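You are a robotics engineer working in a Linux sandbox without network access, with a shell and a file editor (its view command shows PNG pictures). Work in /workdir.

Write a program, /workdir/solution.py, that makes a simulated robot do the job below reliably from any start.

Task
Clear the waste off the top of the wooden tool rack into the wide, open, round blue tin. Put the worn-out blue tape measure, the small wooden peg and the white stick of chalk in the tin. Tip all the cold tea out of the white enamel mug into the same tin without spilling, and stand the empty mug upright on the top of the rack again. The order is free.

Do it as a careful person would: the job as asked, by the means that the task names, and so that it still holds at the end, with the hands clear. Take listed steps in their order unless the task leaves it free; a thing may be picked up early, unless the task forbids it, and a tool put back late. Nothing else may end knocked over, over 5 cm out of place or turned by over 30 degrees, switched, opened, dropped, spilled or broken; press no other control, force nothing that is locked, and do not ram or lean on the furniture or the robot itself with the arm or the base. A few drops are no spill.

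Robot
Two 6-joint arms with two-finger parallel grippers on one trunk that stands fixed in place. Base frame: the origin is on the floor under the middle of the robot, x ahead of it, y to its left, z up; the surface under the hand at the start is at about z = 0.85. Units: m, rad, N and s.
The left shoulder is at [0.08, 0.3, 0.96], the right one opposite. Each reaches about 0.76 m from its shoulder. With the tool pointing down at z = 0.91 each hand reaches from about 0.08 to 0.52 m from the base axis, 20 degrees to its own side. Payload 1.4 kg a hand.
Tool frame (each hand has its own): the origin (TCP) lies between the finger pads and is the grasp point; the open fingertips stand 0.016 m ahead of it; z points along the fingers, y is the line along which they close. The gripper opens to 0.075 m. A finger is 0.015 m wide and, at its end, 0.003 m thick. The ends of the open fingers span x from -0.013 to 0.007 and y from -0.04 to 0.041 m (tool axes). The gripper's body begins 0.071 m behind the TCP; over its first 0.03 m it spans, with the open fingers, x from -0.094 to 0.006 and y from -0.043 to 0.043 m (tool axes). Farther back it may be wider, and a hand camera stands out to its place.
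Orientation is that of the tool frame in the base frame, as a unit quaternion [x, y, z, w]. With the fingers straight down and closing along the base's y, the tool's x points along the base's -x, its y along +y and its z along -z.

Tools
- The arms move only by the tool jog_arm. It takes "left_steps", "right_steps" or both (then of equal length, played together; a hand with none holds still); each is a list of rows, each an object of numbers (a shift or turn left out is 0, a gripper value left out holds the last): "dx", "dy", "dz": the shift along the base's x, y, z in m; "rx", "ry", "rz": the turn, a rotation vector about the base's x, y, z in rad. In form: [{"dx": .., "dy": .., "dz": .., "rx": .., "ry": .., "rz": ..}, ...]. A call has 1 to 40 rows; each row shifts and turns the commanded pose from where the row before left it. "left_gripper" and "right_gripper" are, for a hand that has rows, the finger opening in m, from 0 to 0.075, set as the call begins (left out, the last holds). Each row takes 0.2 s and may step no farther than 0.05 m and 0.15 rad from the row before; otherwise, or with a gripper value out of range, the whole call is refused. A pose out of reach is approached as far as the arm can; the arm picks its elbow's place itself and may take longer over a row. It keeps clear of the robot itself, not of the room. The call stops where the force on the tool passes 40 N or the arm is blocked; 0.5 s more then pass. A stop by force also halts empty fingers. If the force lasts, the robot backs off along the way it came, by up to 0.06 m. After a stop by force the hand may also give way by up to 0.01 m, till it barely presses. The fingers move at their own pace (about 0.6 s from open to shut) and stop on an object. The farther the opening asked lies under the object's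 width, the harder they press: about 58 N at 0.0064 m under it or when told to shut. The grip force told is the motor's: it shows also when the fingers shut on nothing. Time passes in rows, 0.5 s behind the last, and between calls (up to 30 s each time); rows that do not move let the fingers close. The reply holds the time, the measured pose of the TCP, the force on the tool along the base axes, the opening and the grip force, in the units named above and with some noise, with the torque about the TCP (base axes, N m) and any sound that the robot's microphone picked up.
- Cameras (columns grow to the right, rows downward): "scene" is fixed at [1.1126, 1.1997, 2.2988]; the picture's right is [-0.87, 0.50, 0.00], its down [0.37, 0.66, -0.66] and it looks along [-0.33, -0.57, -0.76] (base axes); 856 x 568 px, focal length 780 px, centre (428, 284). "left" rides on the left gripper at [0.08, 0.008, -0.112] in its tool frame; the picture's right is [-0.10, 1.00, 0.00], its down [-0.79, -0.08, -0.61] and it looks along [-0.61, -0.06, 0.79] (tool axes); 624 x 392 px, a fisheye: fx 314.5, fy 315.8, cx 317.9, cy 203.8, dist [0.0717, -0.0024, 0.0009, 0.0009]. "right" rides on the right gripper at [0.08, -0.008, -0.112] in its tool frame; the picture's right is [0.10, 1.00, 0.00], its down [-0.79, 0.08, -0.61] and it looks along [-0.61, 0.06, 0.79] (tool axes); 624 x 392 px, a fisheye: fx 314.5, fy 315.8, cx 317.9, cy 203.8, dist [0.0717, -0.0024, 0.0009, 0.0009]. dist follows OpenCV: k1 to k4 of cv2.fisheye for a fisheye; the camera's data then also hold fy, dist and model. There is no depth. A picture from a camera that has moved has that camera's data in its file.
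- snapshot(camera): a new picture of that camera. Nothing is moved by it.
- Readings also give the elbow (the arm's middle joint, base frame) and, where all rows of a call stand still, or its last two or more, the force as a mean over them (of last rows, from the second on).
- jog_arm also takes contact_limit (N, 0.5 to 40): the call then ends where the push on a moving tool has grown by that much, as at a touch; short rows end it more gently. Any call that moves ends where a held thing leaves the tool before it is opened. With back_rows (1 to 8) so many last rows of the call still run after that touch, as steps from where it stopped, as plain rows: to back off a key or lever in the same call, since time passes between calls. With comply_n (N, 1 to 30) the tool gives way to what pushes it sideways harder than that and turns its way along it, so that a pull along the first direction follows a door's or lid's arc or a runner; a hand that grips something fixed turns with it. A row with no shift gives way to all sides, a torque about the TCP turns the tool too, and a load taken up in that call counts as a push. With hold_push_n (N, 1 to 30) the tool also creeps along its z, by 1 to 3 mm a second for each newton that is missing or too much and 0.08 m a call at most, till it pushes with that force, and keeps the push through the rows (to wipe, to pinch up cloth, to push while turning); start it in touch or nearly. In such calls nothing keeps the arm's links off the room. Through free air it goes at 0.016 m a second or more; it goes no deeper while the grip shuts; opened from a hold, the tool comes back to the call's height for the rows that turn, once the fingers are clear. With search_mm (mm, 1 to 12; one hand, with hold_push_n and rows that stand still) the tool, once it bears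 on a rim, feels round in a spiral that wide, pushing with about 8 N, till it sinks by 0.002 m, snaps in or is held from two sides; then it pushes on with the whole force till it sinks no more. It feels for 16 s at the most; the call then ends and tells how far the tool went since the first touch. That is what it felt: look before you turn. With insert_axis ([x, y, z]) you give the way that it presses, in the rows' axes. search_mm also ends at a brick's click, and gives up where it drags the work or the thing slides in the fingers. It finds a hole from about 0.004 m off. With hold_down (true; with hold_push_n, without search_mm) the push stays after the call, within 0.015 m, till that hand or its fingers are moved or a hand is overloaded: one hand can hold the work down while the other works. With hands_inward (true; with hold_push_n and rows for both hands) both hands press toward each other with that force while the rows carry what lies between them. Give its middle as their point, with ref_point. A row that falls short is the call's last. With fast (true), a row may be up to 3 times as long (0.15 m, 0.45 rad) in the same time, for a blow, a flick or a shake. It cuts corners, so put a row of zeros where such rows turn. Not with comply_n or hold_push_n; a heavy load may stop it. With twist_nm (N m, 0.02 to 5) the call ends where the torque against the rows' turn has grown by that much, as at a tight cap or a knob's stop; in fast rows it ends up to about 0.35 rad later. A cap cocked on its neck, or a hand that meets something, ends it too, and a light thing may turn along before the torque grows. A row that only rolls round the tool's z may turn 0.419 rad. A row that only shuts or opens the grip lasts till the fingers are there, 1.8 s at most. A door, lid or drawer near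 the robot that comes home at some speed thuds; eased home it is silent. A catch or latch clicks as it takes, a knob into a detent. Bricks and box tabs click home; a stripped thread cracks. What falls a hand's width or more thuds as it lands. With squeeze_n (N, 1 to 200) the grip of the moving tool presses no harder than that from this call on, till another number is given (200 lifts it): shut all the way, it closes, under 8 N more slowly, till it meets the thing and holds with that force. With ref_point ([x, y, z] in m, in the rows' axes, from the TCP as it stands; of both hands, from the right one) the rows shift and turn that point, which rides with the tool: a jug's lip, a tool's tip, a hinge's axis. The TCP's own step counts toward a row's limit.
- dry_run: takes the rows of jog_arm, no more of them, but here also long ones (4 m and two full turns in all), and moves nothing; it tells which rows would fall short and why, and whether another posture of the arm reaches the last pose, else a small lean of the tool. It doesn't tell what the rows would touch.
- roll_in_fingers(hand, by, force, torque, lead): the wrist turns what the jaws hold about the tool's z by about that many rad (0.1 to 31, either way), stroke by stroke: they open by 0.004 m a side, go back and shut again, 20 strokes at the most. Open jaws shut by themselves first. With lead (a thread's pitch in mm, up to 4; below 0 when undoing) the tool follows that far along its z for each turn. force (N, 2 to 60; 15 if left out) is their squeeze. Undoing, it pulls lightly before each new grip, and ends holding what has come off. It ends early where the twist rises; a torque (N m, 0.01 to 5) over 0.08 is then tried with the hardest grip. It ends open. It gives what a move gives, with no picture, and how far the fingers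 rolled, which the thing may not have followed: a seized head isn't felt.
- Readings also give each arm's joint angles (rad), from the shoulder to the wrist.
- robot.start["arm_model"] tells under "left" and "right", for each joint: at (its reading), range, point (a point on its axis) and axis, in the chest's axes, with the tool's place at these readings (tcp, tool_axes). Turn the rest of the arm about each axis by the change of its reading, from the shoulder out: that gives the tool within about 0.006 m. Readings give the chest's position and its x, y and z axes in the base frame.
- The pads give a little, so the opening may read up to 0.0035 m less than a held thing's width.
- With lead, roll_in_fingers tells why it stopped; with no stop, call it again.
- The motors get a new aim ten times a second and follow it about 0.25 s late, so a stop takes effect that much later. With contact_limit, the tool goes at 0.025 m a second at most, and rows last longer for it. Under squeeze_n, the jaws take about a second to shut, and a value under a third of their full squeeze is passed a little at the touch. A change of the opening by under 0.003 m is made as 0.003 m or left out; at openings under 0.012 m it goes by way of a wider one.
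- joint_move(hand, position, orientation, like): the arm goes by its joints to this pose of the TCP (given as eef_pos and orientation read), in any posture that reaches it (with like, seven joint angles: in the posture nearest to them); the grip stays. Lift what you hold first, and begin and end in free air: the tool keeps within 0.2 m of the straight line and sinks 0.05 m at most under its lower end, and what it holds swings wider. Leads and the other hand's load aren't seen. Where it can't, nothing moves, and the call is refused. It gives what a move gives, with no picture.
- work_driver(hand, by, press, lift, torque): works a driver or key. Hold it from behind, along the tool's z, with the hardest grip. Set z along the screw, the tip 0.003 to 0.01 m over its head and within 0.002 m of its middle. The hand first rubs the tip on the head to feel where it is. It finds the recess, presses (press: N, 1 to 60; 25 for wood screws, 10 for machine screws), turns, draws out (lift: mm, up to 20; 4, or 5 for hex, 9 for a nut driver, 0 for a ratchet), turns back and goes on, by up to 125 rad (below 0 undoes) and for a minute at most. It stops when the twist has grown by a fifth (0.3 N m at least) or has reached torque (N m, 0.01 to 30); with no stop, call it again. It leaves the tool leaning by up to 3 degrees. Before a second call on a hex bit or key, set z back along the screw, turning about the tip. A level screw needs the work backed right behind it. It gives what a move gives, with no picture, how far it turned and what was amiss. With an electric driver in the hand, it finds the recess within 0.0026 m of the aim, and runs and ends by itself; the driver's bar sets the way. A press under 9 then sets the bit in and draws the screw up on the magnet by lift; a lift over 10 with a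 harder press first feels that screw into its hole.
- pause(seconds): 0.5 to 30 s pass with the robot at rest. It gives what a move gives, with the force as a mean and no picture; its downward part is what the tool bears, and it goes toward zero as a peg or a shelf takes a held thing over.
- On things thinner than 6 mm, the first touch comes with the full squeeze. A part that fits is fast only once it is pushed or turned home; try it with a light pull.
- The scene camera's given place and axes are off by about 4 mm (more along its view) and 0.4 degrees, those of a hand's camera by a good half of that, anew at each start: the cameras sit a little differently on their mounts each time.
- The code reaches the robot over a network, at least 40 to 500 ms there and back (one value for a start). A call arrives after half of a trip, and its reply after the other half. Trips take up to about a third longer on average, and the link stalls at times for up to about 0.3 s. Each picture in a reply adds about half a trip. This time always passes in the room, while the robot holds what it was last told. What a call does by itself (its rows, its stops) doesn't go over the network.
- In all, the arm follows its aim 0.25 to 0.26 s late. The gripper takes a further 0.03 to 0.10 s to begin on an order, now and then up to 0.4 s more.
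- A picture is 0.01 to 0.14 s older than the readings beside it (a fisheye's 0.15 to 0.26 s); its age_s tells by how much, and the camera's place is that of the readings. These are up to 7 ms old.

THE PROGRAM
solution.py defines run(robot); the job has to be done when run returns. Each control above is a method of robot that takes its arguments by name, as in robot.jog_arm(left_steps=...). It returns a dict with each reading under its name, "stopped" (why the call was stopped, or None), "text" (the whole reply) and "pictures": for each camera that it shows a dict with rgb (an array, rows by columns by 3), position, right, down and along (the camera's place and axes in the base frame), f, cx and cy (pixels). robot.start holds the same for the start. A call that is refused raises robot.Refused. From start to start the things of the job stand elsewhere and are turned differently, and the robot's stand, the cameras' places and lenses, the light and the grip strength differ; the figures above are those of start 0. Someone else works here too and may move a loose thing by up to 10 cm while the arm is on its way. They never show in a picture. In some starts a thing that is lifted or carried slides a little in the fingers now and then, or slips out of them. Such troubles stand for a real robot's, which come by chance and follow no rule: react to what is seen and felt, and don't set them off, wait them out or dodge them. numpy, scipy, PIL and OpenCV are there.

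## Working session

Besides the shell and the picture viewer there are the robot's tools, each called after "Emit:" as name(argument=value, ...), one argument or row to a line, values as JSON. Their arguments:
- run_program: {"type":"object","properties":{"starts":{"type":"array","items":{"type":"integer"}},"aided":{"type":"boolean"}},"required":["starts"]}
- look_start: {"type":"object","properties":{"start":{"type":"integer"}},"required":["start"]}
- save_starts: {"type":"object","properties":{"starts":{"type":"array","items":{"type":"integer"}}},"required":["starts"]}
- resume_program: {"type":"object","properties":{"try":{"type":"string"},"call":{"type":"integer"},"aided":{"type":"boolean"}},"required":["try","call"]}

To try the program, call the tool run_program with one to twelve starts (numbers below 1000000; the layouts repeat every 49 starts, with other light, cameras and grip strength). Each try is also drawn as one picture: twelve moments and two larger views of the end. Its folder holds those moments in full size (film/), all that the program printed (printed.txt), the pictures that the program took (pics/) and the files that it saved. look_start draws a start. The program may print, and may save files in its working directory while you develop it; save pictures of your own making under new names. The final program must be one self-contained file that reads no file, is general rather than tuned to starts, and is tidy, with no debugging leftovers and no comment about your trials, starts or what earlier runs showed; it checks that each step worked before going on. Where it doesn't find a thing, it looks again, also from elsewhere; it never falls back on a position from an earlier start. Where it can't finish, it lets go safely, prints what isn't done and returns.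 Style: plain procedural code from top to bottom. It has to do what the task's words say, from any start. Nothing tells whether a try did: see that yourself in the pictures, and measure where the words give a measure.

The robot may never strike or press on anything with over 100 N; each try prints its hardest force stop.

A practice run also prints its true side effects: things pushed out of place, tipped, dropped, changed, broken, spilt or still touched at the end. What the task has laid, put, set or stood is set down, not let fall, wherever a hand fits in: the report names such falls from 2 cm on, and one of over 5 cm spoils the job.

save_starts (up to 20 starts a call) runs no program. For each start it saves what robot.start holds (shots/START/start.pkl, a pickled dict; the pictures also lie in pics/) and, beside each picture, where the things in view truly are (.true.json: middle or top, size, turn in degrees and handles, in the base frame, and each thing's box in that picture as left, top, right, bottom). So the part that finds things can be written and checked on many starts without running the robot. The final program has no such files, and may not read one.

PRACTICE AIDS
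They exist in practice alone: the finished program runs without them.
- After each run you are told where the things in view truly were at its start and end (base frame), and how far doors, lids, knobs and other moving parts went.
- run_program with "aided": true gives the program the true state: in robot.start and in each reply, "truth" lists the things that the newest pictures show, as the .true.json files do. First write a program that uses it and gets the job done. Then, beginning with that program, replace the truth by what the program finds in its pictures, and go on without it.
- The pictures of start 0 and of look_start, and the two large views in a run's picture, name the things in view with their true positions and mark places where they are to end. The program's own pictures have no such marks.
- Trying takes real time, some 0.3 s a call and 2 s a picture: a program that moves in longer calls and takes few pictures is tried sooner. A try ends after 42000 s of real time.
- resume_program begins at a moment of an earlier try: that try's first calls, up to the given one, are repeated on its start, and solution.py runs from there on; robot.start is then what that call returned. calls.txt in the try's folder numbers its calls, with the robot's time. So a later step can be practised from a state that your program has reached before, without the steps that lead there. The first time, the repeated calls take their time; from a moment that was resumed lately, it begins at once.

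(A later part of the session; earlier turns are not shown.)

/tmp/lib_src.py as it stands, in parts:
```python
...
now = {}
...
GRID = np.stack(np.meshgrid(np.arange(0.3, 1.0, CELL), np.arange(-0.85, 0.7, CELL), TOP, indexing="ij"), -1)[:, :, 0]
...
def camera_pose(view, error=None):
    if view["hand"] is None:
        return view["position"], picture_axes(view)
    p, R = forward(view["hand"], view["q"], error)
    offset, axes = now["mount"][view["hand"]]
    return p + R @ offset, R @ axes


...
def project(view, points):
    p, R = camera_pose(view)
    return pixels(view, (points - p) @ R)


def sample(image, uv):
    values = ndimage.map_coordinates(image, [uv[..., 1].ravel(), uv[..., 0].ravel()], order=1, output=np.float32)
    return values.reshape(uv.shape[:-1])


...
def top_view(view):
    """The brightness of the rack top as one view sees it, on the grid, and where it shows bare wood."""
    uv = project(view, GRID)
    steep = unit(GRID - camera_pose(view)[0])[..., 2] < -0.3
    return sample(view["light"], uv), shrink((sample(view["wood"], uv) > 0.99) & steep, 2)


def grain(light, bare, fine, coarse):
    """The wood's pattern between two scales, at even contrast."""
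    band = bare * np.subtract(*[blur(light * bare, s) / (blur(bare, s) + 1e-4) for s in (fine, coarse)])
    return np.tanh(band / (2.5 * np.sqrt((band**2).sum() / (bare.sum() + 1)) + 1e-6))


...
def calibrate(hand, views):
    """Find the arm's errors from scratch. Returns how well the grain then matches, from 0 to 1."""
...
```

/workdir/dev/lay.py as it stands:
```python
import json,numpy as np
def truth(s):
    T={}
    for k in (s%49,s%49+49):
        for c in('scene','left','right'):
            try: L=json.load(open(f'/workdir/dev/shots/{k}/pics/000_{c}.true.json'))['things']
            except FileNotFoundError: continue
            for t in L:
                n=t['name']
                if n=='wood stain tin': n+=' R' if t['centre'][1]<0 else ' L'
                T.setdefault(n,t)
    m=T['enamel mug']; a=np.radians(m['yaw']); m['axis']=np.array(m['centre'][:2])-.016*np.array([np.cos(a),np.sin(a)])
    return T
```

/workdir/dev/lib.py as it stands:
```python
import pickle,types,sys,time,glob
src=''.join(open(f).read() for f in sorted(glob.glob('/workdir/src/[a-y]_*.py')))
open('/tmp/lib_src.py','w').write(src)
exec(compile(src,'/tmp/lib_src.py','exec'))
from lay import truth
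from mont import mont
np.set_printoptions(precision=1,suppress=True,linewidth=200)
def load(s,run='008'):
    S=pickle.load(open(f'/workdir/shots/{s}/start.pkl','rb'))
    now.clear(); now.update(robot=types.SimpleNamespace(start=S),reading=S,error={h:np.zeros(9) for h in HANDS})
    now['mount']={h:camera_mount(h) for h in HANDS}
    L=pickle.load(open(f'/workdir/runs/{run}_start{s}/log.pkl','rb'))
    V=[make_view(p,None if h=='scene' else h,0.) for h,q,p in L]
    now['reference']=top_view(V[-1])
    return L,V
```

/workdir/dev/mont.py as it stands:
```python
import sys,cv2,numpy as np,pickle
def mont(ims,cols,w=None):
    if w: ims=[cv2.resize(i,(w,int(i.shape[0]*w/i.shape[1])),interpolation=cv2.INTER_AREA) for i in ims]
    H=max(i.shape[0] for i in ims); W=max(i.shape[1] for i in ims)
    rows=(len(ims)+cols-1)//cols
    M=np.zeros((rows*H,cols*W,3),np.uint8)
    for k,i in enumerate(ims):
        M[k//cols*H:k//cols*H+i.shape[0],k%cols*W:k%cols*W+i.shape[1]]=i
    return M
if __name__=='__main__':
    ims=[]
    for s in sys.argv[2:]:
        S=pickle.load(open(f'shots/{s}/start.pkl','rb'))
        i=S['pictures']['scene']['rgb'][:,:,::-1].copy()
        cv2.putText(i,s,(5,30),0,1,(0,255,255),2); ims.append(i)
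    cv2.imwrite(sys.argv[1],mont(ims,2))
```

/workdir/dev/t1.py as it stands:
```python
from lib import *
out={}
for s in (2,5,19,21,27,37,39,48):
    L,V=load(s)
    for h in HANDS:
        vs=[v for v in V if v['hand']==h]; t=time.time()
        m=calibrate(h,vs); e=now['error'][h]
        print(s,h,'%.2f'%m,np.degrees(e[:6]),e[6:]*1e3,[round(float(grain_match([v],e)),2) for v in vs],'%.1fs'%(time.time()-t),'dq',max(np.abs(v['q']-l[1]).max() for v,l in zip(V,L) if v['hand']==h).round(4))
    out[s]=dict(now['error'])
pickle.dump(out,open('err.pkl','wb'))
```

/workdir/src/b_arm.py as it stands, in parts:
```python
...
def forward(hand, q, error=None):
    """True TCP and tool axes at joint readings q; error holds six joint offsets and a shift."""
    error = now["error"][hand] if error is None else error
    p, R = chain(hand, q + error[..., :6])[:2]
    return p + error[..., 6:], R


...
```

Emit:
run_program(
  starts=[2,5,21,37,48,7,12,22,25,33],
)

```text
start 2: the program ran to its end; ended at 51 s after 25 calls; force stops 0; side effects: none; picture: runs/009_start2/film.png
truly, at the start (base frame, m): tape measure middle [0.663, -0.338, 0.883], turned 21.0 degrees; biscuit tin middle [0.609, -0.165, 0.892], turned 67.0 degrees; chalk stick middle [0.507, 0.091, 0.856], turned -125.0 degrees; beech peg middle [0.647, 0.085, 0.859], turned -110.0 degrees; enamel mug middle [0.799, 0.169, 0.89], turned 32.0 degrees; tool rack top top [0.7, -0.2, 0.85], turned -90.0 degrees; wood stain tin middle [0.718, -0.49, 0.912], turned -90.0 degrees; wood screw box middle [0.53, -0.15, 0.525], turned -91.0 degrees; crane pendant in button middle [0.514, -0.69, 0.909], slid to -0.0 (shut 0.0, open 0.004); wood stain tin middle [0.82, 0.37, 0.912], turned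 -60.0 degrees; crane pendant out button middle [0.566, -0.69, 0.909], slid to -0.0 (shut 0.0, open 0.004)
truly, at the end (base frame, m): tape measure middle [0.663, -0.338, 0.883], turned 21.0 degrees; biscuit tin middle [0.609, -0.165, 0.892], turned 67.0 degrees; chalk stick middle [0.507, 0.091, 0.856], turned -125.0 degrees; beech peg middle [0.647, 0.085, 0.859], turned -110.0 degrees; enamel mug middle [0.799, 0.169, 0.89], turned 32.0 degrees; tool rack top top [0.7, -0.2, 0.85], turned -90.0 degrees; crane pendant in button middle [0.514, -0.69, 0.909], slid to -0.0 (shut 0.0, open 0.004); crane pendant out button middle [0.566, -0.69, 0.909], slid to -0.0 (shut 0.0, open 0.004)
truly, parts that move: crane pendant in button slides from 0 (shut) to 4 (open) mm: -0 at the start, -0 to -0 on the way, -0 at the end; crane pendant out button slides from 0 (shut) to 4 (open) mm: -0 at the start, -0 to -0 on the way, -0 at the end
None None

start 5: the program ran to its end; ended at 58 s after 25 calls; force stops 0; side effects: none; picture: runs/009_start5/film.png
truly, at the start (base frame, m): tape measure middle [0.434, -0.442, 0.883], turned 34.0 degrees; biscuit tin middle [0.554, -0.114, 0.892], turned 98.0 degrees; chalk stick middle [0.475, 0.073, 0.856], turned -20.0 degrees; beech peg middle [0.42, 0.4, 0.859], turned -67.0 degrees; enamel mug middle [0.595, 0.11, 0.89], turned 64.0 degrees; tool rack top top [0.65, -0.15, 0.85], turned -90.0 degrees; crane pendant in button middle [0.464, -0.64, 0.909], slid to -0.0 (shut 0.0, open 0.004); crane pendant out button middle [0.516, -0.64, 0.909], slid to -0.0 (shut 0.0, open 0.004); crane pendant middle [0.55, -0.64, 0.875], turned -90.0 degrees; crane pendant down button middle [0.568, -0.64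, 0.909], slid to -0.0 (shut 0.0, open 0.004); wood stain tin middle [0.566, -0.44, 0.912], turned -90.0 degrees; crane pendant up button middle [0.62, -0.64, 0.909], slid to -0.0 (shut 0.0, open 0.004); crane pendant stop switch middle [0.682, -0.64, 0.915], turned to 0.0 degrees (shut 0.0, open 90.0); wood stain tin middle [0.77, 0.42, 0.912], turned -60.0 degrees
truly, at the end (base frame, m): tape measure middle [0.434, -0.442, 0.883], turned 34.0 degrees; biscuit tin middle [0.554, -0.114, 0.892], turned 98.0 degrees; chalk stick middle [0.475, 0.073, 0.856], turned -20.0 degrees; beech peg middle [0.42, 0.4, 0.859], turned -67.0 degrees; enamel mug middle [0.595, 0.11, 0.89], turned 64.0 degrees; tool rack top top [0.65, -0.15, 0.85], turned -90.0 degrees; crane pendant in button middle [0.464, -0.64, 0.909], slid to -0.0 (shut 0.0, open 0.004); crane pendant out button middle [0.516, -0.64, 0.909], slid to -0.0 (shut 0.0, open 0.004); wood stain tin middle [0.566, -0.44, 0.912], turned -90.0 degrees; crane pendant down button middle [0.568, -0.64, 0.909], slid to -0.0 (shut 0.0, open 0.004); crane pendant middle [0.55, -0.64, 0.875], turned -90.0 degrees; crane pendant up button middle [0.62, -0.64, 0.909], slid to -0.0 (shut 0.0, open 0.004)
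truly, parts that move: crane pendant in button slides from 0 (shut) to 4 (open) mm: -0 at the start, -0 to -0 on the way, -0 at the end; crane pendant out button slides from 0 (shut) to 4 (open) mm: -0 at the start, -0 to -0 on the way, -0 at the end; crane pendant down button slides from 0 (shut) to 4 (open) mm: -0 at the start, -0 to -0 on the way, -0 at the end; crane pendant up button slides from 0 (shut) to 4 (open) mm: -0 at the start, -0 to -0 on the way, -0 at the end; crane pendant stop switch turns from 0 (shut) to 90 (open) degrees: 0 at the start, 0 to 0 on the way, 0 at the end
None None

start 21: the program ran to its end; ended at 51 s after 25 calls; force stops 0; side effects: none; picture: runs/009_start21/film.png
truly, at the start (base frame, m): tape measure middle [0.41, -0.366, 0.883], turned -91.0 degrees; biscuit tin middle [0.597, -0.174, 0.892], turned -32.0 degrees; chalk stick middle [0.463, 0.078, 0.856], turned 150.0 degrees; beech peg middle [0.436, 0.298, 0.859], turned 66.0 degrees; enamel mug middle [0.56, 0.219, 0.89], turned 95.0 degrees; tool rack top top [0.65, -0.2, 0.85], turned -90.0 degrees; crane pendant in button middle [0.464, -0.69, 0.909], slid to -0.0 (shut 0.0, open 0.004); crane pendant out button middle [0.516, -0.69, 0.909], slid to -0.0 (shut 0.0, open 0.004); wood stain tin middle [0.557, -0.49, 0.912], turned -90.0 degrees; crane pendant middle [0.55, -0.69, 0.875], turned -90.0 degrees; crane pendant down button middle [0.568, -0.69, 0.909], slid to -0.0 (shut 0.0, open 0.004); crane pendant up button middle [0.62, -0.69, 0.909], slid to -0.0 (shut 0.0, open 0.004); wood stain tin middle [0.77, 0.37, 0.912], turned -60.0 degrees; crane pendant stop switch middle [0.682, -0.69, 0.915], turned to 0.0 degrees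 (shut 0.0, open 90.0)
truly, at the end (base frame, m): tape measure middle [0.41, -0.366, 0.883], turned -91.0 degrees; biscuit tin middle [0.597, -0.174, 0.892], turned -32.0 degrees; chalk stick middle [0.463, 0.078, 0.856], turned 150.0 degrees; beech peg middle [0.436, 0.298, 0.859], turned 66.0 degrees; enamel mug middle [0.56, 0.219, 0.89], turned 95.0 degrees; tool rack top top [0.65, -0.2, 0.85], turned -90.0 degrees; crane pendant in button middle [0.464, -0.69, 0.909], slid to -0.0 (shut 0.0, open 0.004); wood stain tin middle [0.557, -0.49, 0.912], turned -90.0 degrees; crane pendant out button middle [0.516, -0.69, 0.909], slid to -0.0 (shut 0.0, open 0.004); crane pendant down button middle [0.568, -0.69, 0.909], slid to -0.0 (shut 0.0, open 0.004); crane pendant middle [0.55, -0.69, 0.875], turned -90.0 degrees
truly, parts that move: crane pendant in button slides from 0 (shut) to 4 (open) mm: -0 at the start, -0 to -0 on the way, -0 at the end; crane pendant out button slides from 0 (shut) to 4 (open) mm: -0 at the start, -0 to -0 on the way, -0 at the end; crane pendant down button slides from 0 (shut) to 4 (open) mm: -0 at the start, -0 to -0 on the way, -0 at the end; crane pendant up button slides from 0 (shut) to 4 (open) mm: -0 at the start, -0 to -0 on the way, -0 at the end; crane pendant stop switch turns from 0 (shut) to 90 (open) degrees: 0 at the start, 0 to 0 on the way, 0 at the end
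None None

start 37: the program ran to its end; ended at 56 s after 25 calls; force stops 0; side effects: none; picture: runs/009_start37/film.png
truly, at the start (base frame, m): tape measure middle [0.509, -0.47, 0.883], turned -133.0 degrees; biscuit tin middle [0.508, -0.212, 0.892], turned -119.0 degrees; chalk stick middle [0.471, 0.093, 0.856], turned -6.0 degrees; beech peg middle [0.515, 0.173, 0.859], turned 46.0 degrees; enamel mug middle [0.683, 0.197, 0.89], turned -4.0 degrees; tool rack top top [0.65, -0.2, 0.85], turned -90.0 degrees; crane pendant in button middle [0.464, -0.69, 0.909], slid to -0.0 (shut 0.0, open 0.004); crane pendant out button middle [0.516, -0.69, 0.909], slid to -0.0 (shut 0.0, open 0.004); crane pendant middle [0.55, -0.69, 0.875], turned -90.0 degrees; crane pendant down button middle [0.568, -0.69, 0.909], slid to -0.0 (shut 0.0, open 0.004); wood stain tin middle [0.62, -0.536, 0.912], turned -90.0 degrees; crane pendant up button middle [0.62, -0.69, 0.909], slid to -0.0 (shut 0.0, open 0.004); wood stain tin middle [0.77, 0.37, 0.912], turned -60.0 degrees; crane pendant stop switch middle [0.682, -0.69, 0.915], turned to 0.0 degrees (shut 0.0, open 90.0)
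truly, at the end (base frame, m): tape measure middle [0.509, -0.47, 0.883], turned -133.0 degrees; biscuit tin middle [0.508, -0.212, 0.892], turned -119.0 degrees; chalk stick middle [0.471, 0.093, 0.856], turned -6.0 degrees; beech peg middle [0.515, 0.173, 0.859], turned 46.0 degrees; enamel mug middle [0.683, 0.197, 0.89], turned -4.0 degrees; tool rack top top [0.65, -0.2, 0.85], turned -90.0 degrees; crane pendant in button middle [0.464, -0.69, 0.909], slid to -0.0 (shut 0.0, open 0.004); crane pendant out button middle [0.516, -0.69, 0.909], slid to -0.0 (shut 0.0, open 0.004); crane pendant down button middle [0.568, -0.69, 0.909], slid to -0.0 (shut 0.0, open 0.004); wood stain tin middle [0.62, -0.536, 0.912], turned -90.0 degrees; crane pendant middle [0.55, -0.69, 0.875], turned -90.0 degrees
truly, parts that move: crane pendant in button slides from 0 (shut) to 4 (open) mm: -0 at the start, -0 to -0 on the way, -0 at the end; crane pendant out button slides from 0 (shut) to 4 (open) mm: -0 at the start, -0 to -0 on the way, -0 at the end; crane pendant down button slides from 0 (shut) to 4 (open) mm: -0 at the start, -0 to -0 on the way, -0 at the end; crane pendant up button slides from 0 (shut) to 4 (open) mm: -0 at the start, -0 to -0 on the way, -0 at the end; crane pendant stop switch turns from 0 (shut) to 90 (open) degrees: 0 at the start, 0 to 0 on the way, 0 at the end
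None None

start 48: the program ran to its end; ended at 52 s after 25 calls; force stops 0; side effects: none; picture: runs/009_start48/film.png
truly, at the start (base frame, m): tape measure middle [0.468, -0.259, 0.883], turned -175.0 degrees; biscuit tin middle [0.449, -0.087, 0.892], turned 1.0 degrees; chalk stick middle [0.44, 0.058, 0.856], turned -156.0 degrees; beech peg middle [0.492, 0.288, 0.859], turned -59.0 degrees; enamel mug middle [0.624, 0.13, 0.89], turned -129.0 degrees; tool rack top top [0.6, -0.2, 0.85], turned -90.0 degrees; wood stain tin middle [0.539, -0.49, 0.912], turned -90.0 degrees; wood stain tin middle [0.72, 0.37, 0.912], turned -60.0 degrees; crane pendant in button middle [0.414, -0.69, 0.909], slid to -0.0 (shut 0.0, open 0.004); wood screw box middle [0.43, -0.15, 0.525], turned -91.0 degrees; crane pendant out button middle [0.466, -0.69, 0.909], slid to -0.0 (shut 0.0, open 0.004); sealant cartridge middle [0.83, 0.25, 0.992], turned -125.0 degrees; glue cartridge middle [0.82, 0.41, 0.992], turned -78.0 degrees; crane pendant middle [0.5, -0.69, 0.875], turned -90.0 degrees; crane pendant down button middle [0.518, -0.69, 0.909], slid to -0.0 (shut 0.0, open 0.004); spirit level middle [0.73, -0.15, 0.876], turned 88.0 degrees
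truly, at the end (base frame, m): tape measure middle [0.468, -0.259, 0.883], turned -175.0 degrees; biscuit tin middle [0.449, -0.087, 0.892], turned 1.0 degrees; chalk stick middle [0.44, 0.058, 0.856], turned -156.0 degrees; beech peg middle [0.492, 0.288, 0.859], turned -59.0 degrees; enamel mug middle [0.624, 0.13, 0.89], turned -129.0 degrees; tool rack top top [0.6, -0.2, 0.85], turned -90.0 degrees; crane pendant in button middle [0.414, -0.69, 0.909], slid to -0.0 (shut 0.0, open 0.004); wood stain tin middle [0.539, -0.49, 0.912], turned -90.0 degrees; crane pendant out button middle [0.466, -0.69, 0.909], slid to -0.0 (shut 0.0, open 0.004); crane pendant down button middle [0.518, -0.69, 0.909], slid to -0.0 (shut 0.0, open 0.004); crane pendant middle [0.5, -0.69, 0.875], turned -90.0 degrees; crane pendant up button middle [0.57, -0.69, 0.909], slid to -0.0 (shut 0.0, open 0.004)
truly, parts that move: crane pendant in button slides from 0 (shut) to 4 (open) mm: -0 at the start, -0 to -0 on the way, -0 at the end; crane pendant out button slides from 0 (shut) to 4 (open) mm: -0 at the start, -0 to -0 on the way, -0 at the end; crane pendant down button slides from 0 (shut) to 4 (open) mm: -0 at the start, -0 to -0 on the way, -0 at the end; crane pendant up button slides from 0 (shut) to 4 (open) mm: -0 at the start, -0 to -0 on the way, -0 at the end
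None None

start 7: the program ran to its end; ended at 55 s after 25 calls; force stops 0; side effects: none; picture: runs/009_start7/film.png
truly, at the start (base frame, m): tape measure middle [0.512, -0.314, 0.883], turned -57.0 degrees; biscuit tin middle [0.419, -0.158, 0.892], turned 180.0 degrees; chalk stick middle [0.392, 0.092, 0.856], turned 158.0 degrees; beech peg middle [0.451, 0.206, 0.859], turned -180.0 degrees; enamel mug middle [0.549, 0.159, 0.89], turned 86.0 degrees; tool rack top top [0.6, -0.15, 0.85], turned -90.0 degrees; crane pendant in button middle [0.414, -0.64, 0.909], slid to -0.0 (shut 0.0, open 0.004); crane pendant out button middle [0.466, -0.64, 0.909], slid to -0.0 (shut 0.0, open 0.004); crane pendant middle [0.5, -0.64, 0.875], turned -90.0 degrees; crane pendant down button middle [0.518, -0.64, 0.909], slid to -0.0 (shut 0.0, open 0.004); wood stain tin middle [0.57, -0.511, 0.912], turned -90.0 degrees; crane pendant up button middle [0.57, -0.64, 0.909], slid to -0.0 (shut 0.0, open 0.004); crane pendant stop switch middle [0.632, -0.64, 0.915], turned to 0.0 degrees (shut 0.0, open 90.0); wood stain tin middle [0.72, 0.42, 0.912], turned -60.0 degrees; sealant cartridge middle [0.83, 0.3, 0.992], turned -125.0 degrees; wood screw box middle [0.45, 0.2, 0.455], turned -83.0 degrees
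truly, at the end (base frame, m): tape measure middle [0.512, -0.314, 0.883], turned -57.0 degrees; biscuit tin middle [0.419, -0.158, 0.892], turned 180.0 degrees; chalk stick middle [0.392, 0.092, 0.856], turned 158.0 degrees; beech peg middle [0.451, 0.206, 0.859], turned -180.0 degrees; enamel mug middle [0.549, 0.159, 0.89], turned 86.0 degrees; tool rack top top [0.6, -0.15, 0.85], turned -90.0 degrees; crane pendant in button middle [0.414, -0.64, 0.909], slid to -0.0 (shut 0.0, open 0.004); crane pendant out button middle [0.466, -0.64, 0.909], slid to -0.0 (shut 0.0, open 0.004); crane pendant down button middle [0.518, -0.64, 0.909], slid to -0.0 (shut 0.0, open 0.004); crane pendant middle [0.5, -0.64, 0.875], turned -90.0 degrees; wood stain tin middle [0.57, -0.511, 0.912], turned -90.0 degrees; crane pendant up button middle [0.57, -0.64, 0.909], slid to -0.0 (shut 0.0, open 0.004)
truly, parts that move: crane pendant in button slides from 0 (shut) to 4 (open) mm: -0 at the start, -0 to -0 on the way, -0 at the end; crane pendant out button slides from 0 (shut) to 4 (open) mm: -0 at the start, -0 to -0 on the way, -0 at the end; crane pendant down button slides from 0 (shut) to 4 (open) mm: -0 at the start, -0 to -0 on the way, -0 at the end; crane pendant up button slides from 0 (shut) to 4 (open) mm: -0 at the start, -0 to -0 on the way, -0 at the end; crane pendant stop switch turns from 0 (shut) to 90 (open) degrees: 0 at the start, 0 to 0 on the way, 0 at the end
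None None

start 12: the program ran to its end; ended at 52 s after 25 calls; force stops 0; side effects: none; picture: runs/009_start12/film.png
truly, at the start (base frame, m): tape measure middle [0.445, -0.211, 0.883], turned -42.0 degrees; biscuit tin middle [0.483, -0.034, 0.892], turned 168.0 degrees; chalk stick middle [0.47, 0.193, 0.856], turned 110.0 degrees; beech peg middle [0.568, 0.348, 0.859], turned -61.0 degrees; enamel mug middle [0.657, 0.213, 0.89], turned -34.0 degrees; tool rack top top [0.65, -0.15, 0.85], turned -90.0 degrees; wood stain tin middle [0.62, -0.354, 0.912], turned -90.0 degrees; crane pendant in button middle [0.464, -0.64, 0.909], slid to -0.0 (shut 0.0, open 0.004); crane pendant out button middle [0.516, -0.64, 0.909], slid to -0.0 (shut 0.0, open 0.004); crane pendant middle [0.55, -0.64, 0.875], turned -90.0 degrees; crane pendant down button middle [0.568, -0.64, 0.909], slid to -0.0 (shut 0.0, open 0.004); wood stain tin middle [0.77, 0.42, 0.912], turned -60.0 degrees; crane pendant up button middle [0.62, -0.64, 0.909], slid to -0.0 (shut 0.0, open 0.004); spirit level middle [0.78, -0.1, 0.876], turned 88.0 degrees; crane pendant stop switch middle [0.682, -0.64, 0.915], turned to 0.0 degrees (shut 0.0, open 90.0)
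truly, at the end (base frame, m): tape measure middle [0.445, -0.211, 0.883], turned -42.0 degrees; biscuit tin middle [0.483, -0.034, 0.892], turned 168.0 degrees; chalk stick middle [0.47, 0.193, 0.856], turned 110.0 degrees; beech peg middle [0.568, 0.348, 0.859], turned -61.0 degrees; enamel mug middle [0.657, 0.213, 0.89], turned -34.0 degrees; tool rack top top [0.65, -0.15, 0.85], turned -90.0 degrees; crane pendant in button middle [0.464, -0.64, 0.909], slid to -0.0 (shut 0.0, open 0.004); crane pendant out button middle [0.516, -0.64, 0.909], slid to -0.0 (shut 0.0, open 0.004); crane pendant down button middle [0.568, -0.64, 0.909], slid to -0.0 (shut 0.0, open 0.004); crane pendant middle [0.55, -0.64, 0.875], turned -90.0 degrees
truly, parts that move: crane pendant in button slides from 0 (shut) to 4 (open) mm: -0 at the start, -0 to -0 on the way, -0 at the end; crane pendant out button slides from 0 (shut) to 4 (open) mm: -0 at the start, -0 to -0 on the way, -0 at the end; crane pendant down button slides from 0 (shut) to 4 (open) mm: -0 at the start, -0 to -0 on the way, -0 at the end; crane pendant up button slides from 0 (shut) to 4 (open) mm: -0 at the start, -0 to -0 on the way, -0 at the end; crane pendant stop switch turns from 0 (shut) to 90 (open) degrees: 0 at the start, 0 to 0 on the way, 0 at the end
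None None

start 22: the program ran to its end; ended at 54 s after 25 calls; force stops 0; side effects: none; picture: runs/009_start22/film.png
truly, at the start (base frame, m): tape measure middle [0.471, -0.446, 0.883], turned -24.0 degrees; biscuit tin middle [0.607, -0.218, 0.892], turned 130.0 degrees; chalk stick middle [0.498, 0.112, 0.856], turned -154.0 degrees; beech peg middle [0.468, 0.326, 0.859], turned -4.0 degrees; enamel mug middle [0.652, 0.204, 0.89], turned 98.0 degrees; tool rack top top [0.65, -0.15, 0.85], turned -90.0 degrees; wood stain tin middle [0.647, -0.44, 0.912], turned -90.0 degrees; crane pendant in button middle [0.464, -0.64, 0.909], slid to -0.0 (shut 0.0, open 0.004); crane pendant out button middle [0.516, -0.64, 0.909], slid to -0.0 (shut 0.0, open 0.004); crane pendant middle [0.55, -0.64, 0.875], turned -90.0 degrees; crane pendant down button middle [0.568, -0.64, 0.909], slid to -0.0 (shut 0.0, open 0.004); wood stain tin middle [0.77, 0.42, 0.912], turned -60.0 degrees; crane pendant up button middle [0.62, -0.64, 0.909], slid to -0.0 (shut 0.0, open 0.004); spirit level middle [0.78, -0.1, 0.876], turned 88.0 degrees; crane pendant stop switch middle [0.682, -0.64, 0.915], turned to 0.0 degrees (shut 0.0, open 90.0)
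truly, at the end (base frame, m): tape measure middle [0.471, -0.446, 0.883], turned -24.0 degrees; biscuit tin middle [0.607, -0.218, 0.892], turned 130.0 degrees; chalk stick middle [0.498, 0.112, 0.856], turned -154.0 degrees; beech peg middle [0.468, 0.326, 0.859], turned -4.0 degrees; enamel mug middle [0.652, 0.204, 0.89], turned 98.0 degrees; tool rack top top [0.65, -0.15, 0.85], turned -90.0 degrees; crane pendant in button middle [0.464, -0.64, 0.909], slid to -0.0 (shut 0.0, open 0.004); crane pendant out button middle [0.516, -0.64, 0.909], slid to -0.0 (shut 0.0, open 0.004); crane pendant down button middle [0.568, -0.64, 0.909], slid to -0.0 (shut 0.0, open 0.004); crane pendant middle [0.55, -0.64, 0.875], turned -90.0 degrees
truly, parts that move: crane pendant in button slides from 0 (shut) to 4 (open) mm: -0 at the start, -0 to -0 on the way, -0 at the end; crane pendant out button slides from 0 (shut) to 4 (open) mm: -0 at the start, -0 to -0 on the way, -0 at the end; crane pendant down button slides from 0 (shut) to 4 (open) mm: -0 at the start, -0 to -0 on the way, -0 at the end; crane pendant up button slides from 0 (shut) to 4 (open) mm: -0 at the start, -0 to -0 on the way, -0 at the end; crane pendant stop switch turns from 0 (shut) to 90 (open) degrees: 0 at the start, 0 to 0 on the way, 0 at the end
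None None

start 25: the program ran to its end; ended at 51 s after 25 calls; force stops 0; side effects: none; picture: runs/009_start25/film.png
truly, at the start (base frame, m): tape measure middle [0.667, -0.256, 0.883], turned 159.0 degrees; biscuit tin middle [0.576, -0.025, 0.892], turned -88.0 degrees; chalk stick middle [0.512, 0.182, 0.856], turned -171.0 degrees; beech peg middle [0.61, 0.287, 0.859], turned -145.0 degrees; enamel mug middle [0.801, 0.229, 0.89], turned 79.0 degrees; tool rack top top [0.7, -0.15, 0.85], turned -90.0 degrees; wood stain tin middle [0.714, -0.44, 0.912], turned -90.0 degrees; crane pendant in button middle [0.514, -0.64, 0.909], slid to -0.0 (shut 0.0, open 0.004); crane pendant out button middle [0.566, -0.64, 0.909], slid to -0.0 (shut 0.0, open 0.004); crane pendant middle [0.6, -0.64, 0.875], turned -90.0 degrees; crane pendant down button middle [0.618, -0.64, 0.909], slid to -0.0 (shut 0.0, open 0.004); wood screw box middle [0.53, -0.1, 0.525], turned -91.0 degrees; crane pendant up button middle [0.67, -0.64, 0.909], slid to -0.0 (shut 0.0, open 0.004); wood stain tin middle [0.82, 0.42, 0.912], turned -60.0 degrees
truly, at the end (base frame, m): tape measure middle [0.667, -0.256, 0.883], turned 159.0 degrees; biscuit tin middle [0.576, -0.025, 0.892], turned -88.0 degrees; chalk stick middle [0.512, 0.182, 0.856], turned -171.0 degrees; beech peg middle [0.61, 0.287, 0.859], turned -145.0 degrees; enamel mug middle [0.801, 0.229, 0.89], turned 79.0 degrees; tool rack top top [0.7, -0.15, 0.85], turned -90.0 degrees; crane pendant in button middle [0.514, -0.64, 0.909], slid to -0.0 (shut 0.0, open 0.004); crane pendant out button middle [0.566, -0.64, 0.909], slid to -0.0 (shut 0.0, open 0.004); crane pendant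 down button middle [0.618, -0.64, 0.909], slid to -0.0 (shut 0.0, open 0.004)
truly, parts that move: crane pendant in button slides from 0 (shut) to 4 (open) mm: -0 at the start, -0 to -0 on the way, -0 at the end; crane pendant out button slides from 0 (shut) to 4 (open) mm: -0 at the start, -0 to -0 on the way, -0 at the end; crane pendant down button slides from 0 (shut) to 4 (open) mm: -0 at the start, -0 to -0 on the way, -0 at the end; crane pendant up button slides from 0 (shut) to 4 (open) mm: -0 at the start, -0 to -0 on the way, -0 at the end; crane pendant stop switch turns from 0 (shut) to 90 (open) degrees: 0 at the start, 0 to 0 on the way, 0 at the end
None None

start 33: the program ran to its end; ended at 51 s after 25 calls; force stops 0; side effects: none; picture: runs/009_start33/film.png
truly, at the start (base frame, m): tape measure middle [0.507, -0.334, 0.883], turned -101.0 degrees; biscuit tin middle [0.642, -0.277, 0.892], turned 90.0 degrees; chalk stick middle [0.44, 0.154, 0.856], turned 82.0 degrees; beech peg middle [0.515, 0.29, 0.859], turned -97.0 degrees; enamel mug middle [0.559, 0.05, 0.89], turned 102.0 degrees; tool rack top top [0.65, -0.15, 0.85], turned -90.0 degrees; crane pendant in button middle [0.464, -0.64, 0.909], slid to -0.0 (shut 0.0, open 0.004); crane pendant out button middle [0.516, -0.64, 0.909], slid to -0.0 (shut 0.0, open 0.004); crane pendant middle [0.55, -0.64, 0.875], turned -90.0 degrees; wood stain tin middle [0.62, -0.499, 0.912], turned -90.0 degrees; wood stain tin middle [0.77, 0.42, 0.912], turned -60.0 degrees; crane pendant stop switch middle [0.682, -0.64, 0.915], turned to 0.0 degrees (shut 0.0, open 90.0)
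truly, at the end (base frame, m): tape measure middle [0.507, -0.334, 0.883], turned -101.0 degrees; biscuit tin middle [0.642, -0.277, 0.892], turned 90.0 degrees; chalk stick middle [0.44, 0.154, 0.856], turned 82.0 degrees; beech peg middle [0.515, 0.29, 0.859], turned -97.0 degrees; enamel mug middle [0.559, 0.05, 0.89], turned 102.0 degrees; tool rack top top [0.65, -0.15, 0.85], turned -90.0 degrees; crane pendant in button middle [0.464, -0.64, 0.909], slid to -0.0 (shut 0.0, open 0.004); crane pendant out button middle [0.516, -0.64, 0.909], slid to -0.0 (shut 0.0, open 0.004); crane pendant down button middle [0.568, -0.64, 0.909], slid to -0.0 (shut 0.0, open 0.004); crane pendant middle [0.55, -0.64, 0.875], turned -90.0 degrees; wood stain tin middle [0.62, -0.499, 0.912], turned -90.0 degrees
truly, parts that move: crane pendant in button slides from 0 (shut) to 4 (open) mm: -0 at the start, -0 to -0 on the way, -0 at the end; crane pendant out button slides from 0 (shut) to 4 (open) mm: -0 at the start, -0 to -0 on the way, -0 at the end; crane pendant stop switch turns from 0 (shut) to 90 (open) degrees: 0 at the start, 0 to 0 on the way, 0 at the end; crane pendant down button slides from 0 (shut) to 4 (open) mm: -0 at the start, -0 to -0 on the way, -0 at the end; crane pendant up button slides from 0 (shut) to 4 (open) mm: -0 at the start, -0 to -0 on the way, -0 at the end
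None None
```

```bash
cd /workdir/dev; sed -i "s/run='008'/run='009'/" lib.py; echo "STARTS=(2,5,21,37,48,7,12,22,25,33)" >> lib.py; sed -i "s/for s in (2,5,19,21,27,37,39,48)/for s in STARTS/" t1.py; python t1.py
```

```text
2 left 0.63 [ 0.2  0.8 -0.9  1.7  2.9 -0.1] [-11.9  -0.6   4.2] [0.68, 0.5, 0.58, 0.71, 0.66] 6.2s dq 0.0157
2 right 0.48 [ 0.4 -1.3 -1.   1.8 -0.4  1.5] [ -1.6   6.7 -16.7] [0.39, 0.48, 0.32, 0.56, 0.77] 6.2s dq 0.0074
5 left 0.73 [-0.7  1.  -4.1  7.3 -0.2  0.3] [ 23.9  -5.9 -10.3] [0.51, 0.74, 0.75, 0.8, 0.84] 5.5s dq 0.0054
5 right 0.74 [-0.2  0.9  0.7 -0.5  0.9  1.1] [  8.  -15.9   5.6] [0.67, 0.66, 0.82, 0.83, 0.7] 5.0s dq 0.0138
21 left 0.62 [-0.2  2.1 -3.   3.9  1.4  2.3] [-2.   1.   3.6] [0.46, 0.44, 0.71, 0.77, 0.73] 5.5s dq 0.0132
21 right 0.68 [ 0.9  0.9 -3.   0.3 -1.7 -1.2] [-16.4   3.3  -6.8] [0.46, 0.6, 0.74, 0.84, 0.77] 5.6s dq 0.0093
37 left 0.42 [-0.2  0.7 -2.4 -0.7 -0.3  1. ] [-9.7  3.6 -0.6] [0.29, 0.39, 0.46, 0.38, 0.58] 5.8s dq 0.0036
37 right 0.58 [-0.2  0.4 -2.1 -0.8  0.3 -3.2] [-9.3  4.2 -0.4] [0.45, 0.43, 0.69, 0.72, 0.67] 4.5s dq 0.0085
48 left 0.53 [-1.5  1.2 -1.5  3.   3.1 -4.3] [11.9 -6.7  6.3] [0.49, 0.6, 0.58, 0.48, 0.52] 5.8s dq 0.0073
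48 right 0.71 [ 0.3  0.2 -0.5  2.6  0.4  0.9] [ 13.6 -14.4   1.2] [0.53, 0.78, 0.77, 0.62, 0.84] 5.7s dq 0.0058
7 left 0.53 [-0.3  1.2 -1.7  1.9 -0.2 -2.9] [2.1 3.7 4.6] [0.59, 0.27, 0.5, 0.65, 0.64] 5.9s dq 0.0033
7 right 0.57 [-0.4  0.6 -0.5  0.   0.1  0.1] [-4.3 -2.6  6.6] [0.54, 0.4, 0.67, 0.65, 0.59] 5.7s dq 0.0042
12 left 0.51 [-1.3 -0.6  1.9  0.2  0.5 -0.9] [-6.   9.2 15.6] [0.35, 0.49, 0.38, 0.59, 0.75] 4.6s dq 0.0037
12 right 0.18 [-3.6 -0.1 -0.7 -3.5  2.9 -2.4] [-5.8 20.5  3.8] [0.31, 0.02, 0.28, 0.21, -0.1] 4.7s dq 0.0059
22 left 0.70 [-1.2  0.4 -2.7  1.5  0.4 -0.9] [-4.2  6.6 -2.4] [0.58, 0.7, 0.58, 0.81, 0.82] 6.5s dq 0.0076
22 right 0.69 [-0.7 -0.2  0.2 -2.   1.3  0.6] [-13.9  -2.6   0.5] [0.76, 0.74, 0.69, 0.73, 0.53] 4.9s dq 0.0085
25 left 0.51 [-1.9  1.7  0.3 -1.4  1.5 -2.2] [ 7.7 -1.9 19.4] [0.26, 0.37, 0.69, 0.56, 0.61] 3.6s dq 0.0117
25 right 0.51 [-0.  -0.3 -2.4  6.3  0.8 -2. ] [ 25.3  -1.5 -13.2] [0.53, 0.58, 0.54, 0.57, 0.32] 5.3s dq 0.0072
33 left 0.60 [-0.9  0.9 -5.9  9.5  2.9 -2.8] [ 22.4  -5.4 -20.8] [0.62, 0.56, 0.54, 0.6, 0.66] 5.1s dq 0.0052
33 right 0.75 [-0.4  1.2 -2.3  4.1 -1.9 -0.1] [ 8.   9.9 -2.6] [0.67, 0.8, 0.78, 0.62, 0.82] 4.8s dq 0.0056
```

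```bash
cd /workdir/dev; cat > t3.py <<'E'
from lib import *
E_=pickle.load(open('err.pkl','rb'))
for s in (37,12,25,2):
    L,V=load(s); now['error']=dict(E_[s])
    for v,l in zip(V[:-1],L):
        h=v['hand']; e0=E_[s][h]; now['error'][h]=e0; p0,R0=camera_pose(v); t0=forward(h,v['q'])[0]
        m=calibrate(h,[v]); p1,R1=camera_pose(v); t1=forward(h,v['q'])[0]
        print(s,h[0],'%.2f'%m,len(v['patch'][1]),'rot',np.degrees(Rotation.from_matrix(R1@R0.T).as_rotvec()),'cam',(p1-p0)*1e3,'tcp',(t1-t0)*1e3,'creep',(v['q']-l[1])*1e3)
E
python t3.py
```

```text
37 l 0.37 5000 rot [-0.3 -0.7  0.4] cam [-3.2 -2.7 -4.5] tcp [-2.3 -2.5 -3.4] creep [-3.6  2.3 -0.4  0.9  2.7 -0.2]
37 l 0.47 5000 rot [ 1.5 -0.6  0.9] cam [ -3.5 -10.9  -2.4] tcp [-1.3 -7.7 -3.8] creep [ 0.2 -0.5  0.5 -1.   1.2  1.9]
37 l 0.44 5000 rot [ 0.3  0.3 -0. ] cam [ 0.6 -2.8  1.3] tcp [ 0.3 -2.5  0.8] creep [-0.7 -0.4  1.9 -3.2  0.4  0.3]
37 l 0.36 5000 rot [ 0.2 -0.1  0.1] cam [-2.6 -2.4 -0.9] tcp [-2.3 -1.9 -0.7] creep [-0.8 -0.7  0.4 -1.3  0.7  0.7]
37 l 0.62 4527 rot [-0.  -0.2 -0.2] cam [-0.5  1.4 -1.5] tcp [-0.3  1.1 -1.1] creep [-0.6 -1.4  1.3 -1.7  0.8  1. ]
37 r 0.50 5000 rot [ 0.4 -1.2 -0. ] cam [ -1.1  -1.9 -12.3] tcp [  0.8  -1.3 -10.1] creep [-0.2  0.5 -2.6  0.5  0.7 -0.9]
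37 r 0.50 5000 rot [ 0.  -0.6 -0.2] cam [ 0.2  1.2 -6.7] tcp [ 1.3  1.  -5.9] creep [ 0.1 -1.1 -1.4  0.5  0.9 -2.7]
37 r 0.77 4958 rot [-0.1 -0.7  0.3] cam [-2.6 -1.8 -7.1] tcp [-1.6 -1.2 -5.7] creep [ 0.3  3.  -8.5  3.6 -0.5  0.4]
37 r 0.76 5000 rot [ 0.2 -0.6  0.2] cam [-0.1 -1.  -5.5] tcp [ 0.4 -0.3 -4.2] creep [-0.2  0.4 -4.7  1.1 -1.4  0.2]
37 r 0.73 3794 rot [ 0.2 -0.3  0.3] cam [ 1.   1.3 -2.1] tcp [ 0.9  2.  -1.5] creep [-2.   0.7 -0.4 -1.   0.  -1.2]
12 l 0.38 1387 rot [ 0.9 -2.6 -1.8] cam [ 10.2   1.9 -16.4] tcp [ 14.9   0.2 -11.7] creep [-0.8 -0.4  1.5 -0.9 -1.5 -1.8]
12 l 0.55 1214 rot [ 0.3  0.5 -1. ] cam [ 1.8 -5.4  2.7] tcp [-0.4 -6.1  1.6] creep [ 0.5 -2.2  3.7 -1.7 -2.6 -0.2]
12 l 0.00 1046 rot [-1.4 -4.2 -2. ] cam [ 18.8  -1.3 -13.4] tcp [25.2 -7.1 -5.8] creep [-1.  -1.5  3.5 -2.3  0.6 -1.2]
12 l 0.52 1554 rot [ 0.4 -2.9 -0.9] cam [ -9.4   1.3 -13.8] tcp [-6.3 -0.  -8.3] creep [ 0.2 -2.1  3.3 -2.  -1.2 -1.4]
12 l 0.82 914 rot [ 0.4 -0.7 -0.3] cam [-3.1 -4.5 -2.3] tcp [-2.4 -4.1 -2.2] creep [ 1.5  0.5  1.1  0.7 -1.7  1.6]
12 r 0.43 1581 rot [-5.7  7.1 -0.4] cam [-5.6 23.7  7. ] tcp [-17.   14.   -3.3] creep [ 0.2  0.6  0.3  0.7 -0.2  0.2]
12 r 0.08 1531 rot [-5.3 -4.3 -0.8] cam [  6.6 -10.   -4.4] tcp [ 13.5 -18.1  -6.3] creep [-0.9  0.6  0.3  0.3  1.8 -1.4]
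12 r 0.36 1542 rot [-1.3 -0.   4.3] cam [-22.2  10.    2.8] tcp [-21.   17.    3.2] creep [ 0.8  2.8 -4.2  1.2  1.  -0.2]
12 r 0.51 1331 rot [-2.6  4.5  1.3] cam [-15.3   0.    4.3] tcp [-21.4  -0.4  -6.4] creep [-1.3  0.6  0.1  0.6  1.3 -1.1]
12 r 0.13 1053 rot [-0.1  0.6 -2.8] cam [  0.1 -13.6  -8.2] tcp [  3.2 -17.5  -9.2] creep [-1.7  3.8 -5.9  3.8 -0.1 -3. ]
25 l 0.63 1091 rot [-0.5 -2.2  0.3] cam [-16.6   3.4 -11.4] tcp [-13.2   3.2  -7.7] creep [ 0.9 -1.2  1.7 -0.4 -1.8  2.5]
25 l 0.32 2612 rot [-1.2 -1.9  2.8] cam [ -7.7   4.7 -20.8] tcp [ -1.1   6.7 -16.5] creep [-0.5  0.   1.6  0.8  0.5 -0.5]
25 l 0.60 1639 rot [ 0.1 -1.  -0.5] cam [ -3.7  10.7 -11.1] tcp [-2.1  9.8 -9.1] creep [ 1.6 -4.3 11.7 -7.  -3.3  2.1]
25 l 0.62 2892 rot [ 0.1 -2.   0.5] cam [-11.7  -5.7 -11.1] tcp [-9.1 -4.5 -7.2] creep [ 0.6 -1.5  3.7 -0.2 -0.9  1.4]
25 l 0.71 1666 rot [-0.4 -1.9 -0.2] cam [-10.7   3.9  -7.3] tcp [-8.1  3.  -4.4] creep [ 0.3 -3.5  7.3 -2.2  2.6  0.5]
25 r 0.60 3993 rot [-0.6 -1.8 -0.5] cam [  1.7   7.5 -17.8] tcp [  4.7   5.5 -14.7] creep [-0.7  2.2 -1.6 -0.6 -0.5  0.9]
25 r 0.50 3159 rot [ 0.   1.2 -2.1] cam [-8.9 13.3 24.8] tcp [-7.9 11.  23.4] creep [ 0.4  3.1 -2.5  0.4 -2.4  1.3]
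25 r 0.63 4434 rot [-0.3 -1.5 -0.4] cam [-5.4  1.1 -8.1] tcp [-3.3 -0.1 -5.1] creep [ 0.6  2.9 -5.1  2.5  0.6  1.2]
25 r 0.73 5000 rot [-0.3 -1.4 -0.1] cam [-4.2  7.1 -9.6] tcp [-2.1  6.4 -7. ] creep [-0.6  1.9 -4.8  1.2 -1.1  1.5]
25 r 0.83 3370 rot [-0.8 -0.4 -0.5] cam [-11.3   6.3   1.3] tcp [-9.9  4.5  0.6] creep [ 1.   4.1 -7.2  1.  -1.9  2.9]
2 l 0.75 5000 rot [-0.5 -0.6 -0.1] cam [-0.6  4.5 -7. ] tcp [ 0.5  3.5 -6.2] creep [ 2.  -0.5  0.4  0.4 -0.2  1.3]
2 l 0.62 5000 rot [ 0.9 -1.2  0.7] cam [ -2.4  -7.1 -10.7] tcp [  0.2  -4.8 -10.4] creep [ 1.7  0.  -0.6  0.5 -0.1  0.8]
2 l 0.61 5000 rot [ 0.1 -0.  -0.1] cam [-0.6 -3.2  0.9] tcp [-0.5 -3.2  1. ] creep [-1.4 -8.1 15.7 -7.7  2.6  0.3]
2 l 0.73 5000 rot [-0.2 -0.4 -0.1] cam [-1.  -0.  -4.8] tcp [-0.5 -0.4 -3.9] creep [ 1.3 -0.5  0.7 -1.  -1.2  2.1]
2 l 0.57 5000 rot [-1.1 -0.7  0.1] cam [-3.6  4.1 -7.2] tcp [-2.3  2.5 -4.8] creep [-2.2  1.2 -1.6  2.4  2.7 -2. ]
2 r 0.52 5000 rot [ 0.8 -0.  -0. ] cam [ 4.9 -8.3 -6.1] tcp [ 5.  -7.  -6.3] creep [ 0.1  1.6 -2.1 -1.5  1.3  0.9]
2 r 0.66 4958 rot [-0.5 -0.1 -0.1] cam [-3.9 -2.1  6.5] tcp [-3.7 -2.9  5.9] creep [ 0.8  3.5 -4.2  0.6 -0.5  3. ]
2 r 0.51 5000 rot [ 0.8  1.5 -0.1] cam [  3.4 -10.5   6.5] tcp [ 1.2 -9.5  3.3] creep [-1.5  4.3 -7.4  2.3  1.1  1.2]
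2 r 0.61 5000 rot [ 0.  -0.   0.3] cam [ 2.2 -2.7 -1.5] tcp [ 2.1 -2.1 -1.4] creep [-0.6  2.1 -2.8 -0.1  0.6  1.3]
2 r 0.82 3823 rot [-0.3  0.7 -0.2] cam [ 2.2 -2.3  7.7] tcp [ 1.3 -2.9  6.4] creep [ 0.6  2.  -1.1 -0.3  0.2  1.1]
```

```bash
cd /workdir/dev; cat > t4.py <<'E'
from lib import *
E_=pickle.load(open('err.pkl','rb'))
ims=[]
for s in map(int,sys.argv[1:]):
    L,V=load(s); now['error']=dict(E_[s])
    for v in (V[-1],V[0],V[6]):
        uv=project(v,GRID); rgb=np.stack([sample(v['rgb'][...,k],uv) for k in(2,1,0)],-1)
        l,b=top_view(v); g=grain(l,b,1.,5)
        ims.append(np.vstack([rgb[::-1,::-1][30:-10],np.repeat(((g*110+128)*b)[::-1,::-1,None][30:-10],3,2)]).astype(np.uint8))
cv2.imwrite('m1.png',mont(ims,3,620))
E
python t4.py 12 37 25
```

```text
(no output)
```

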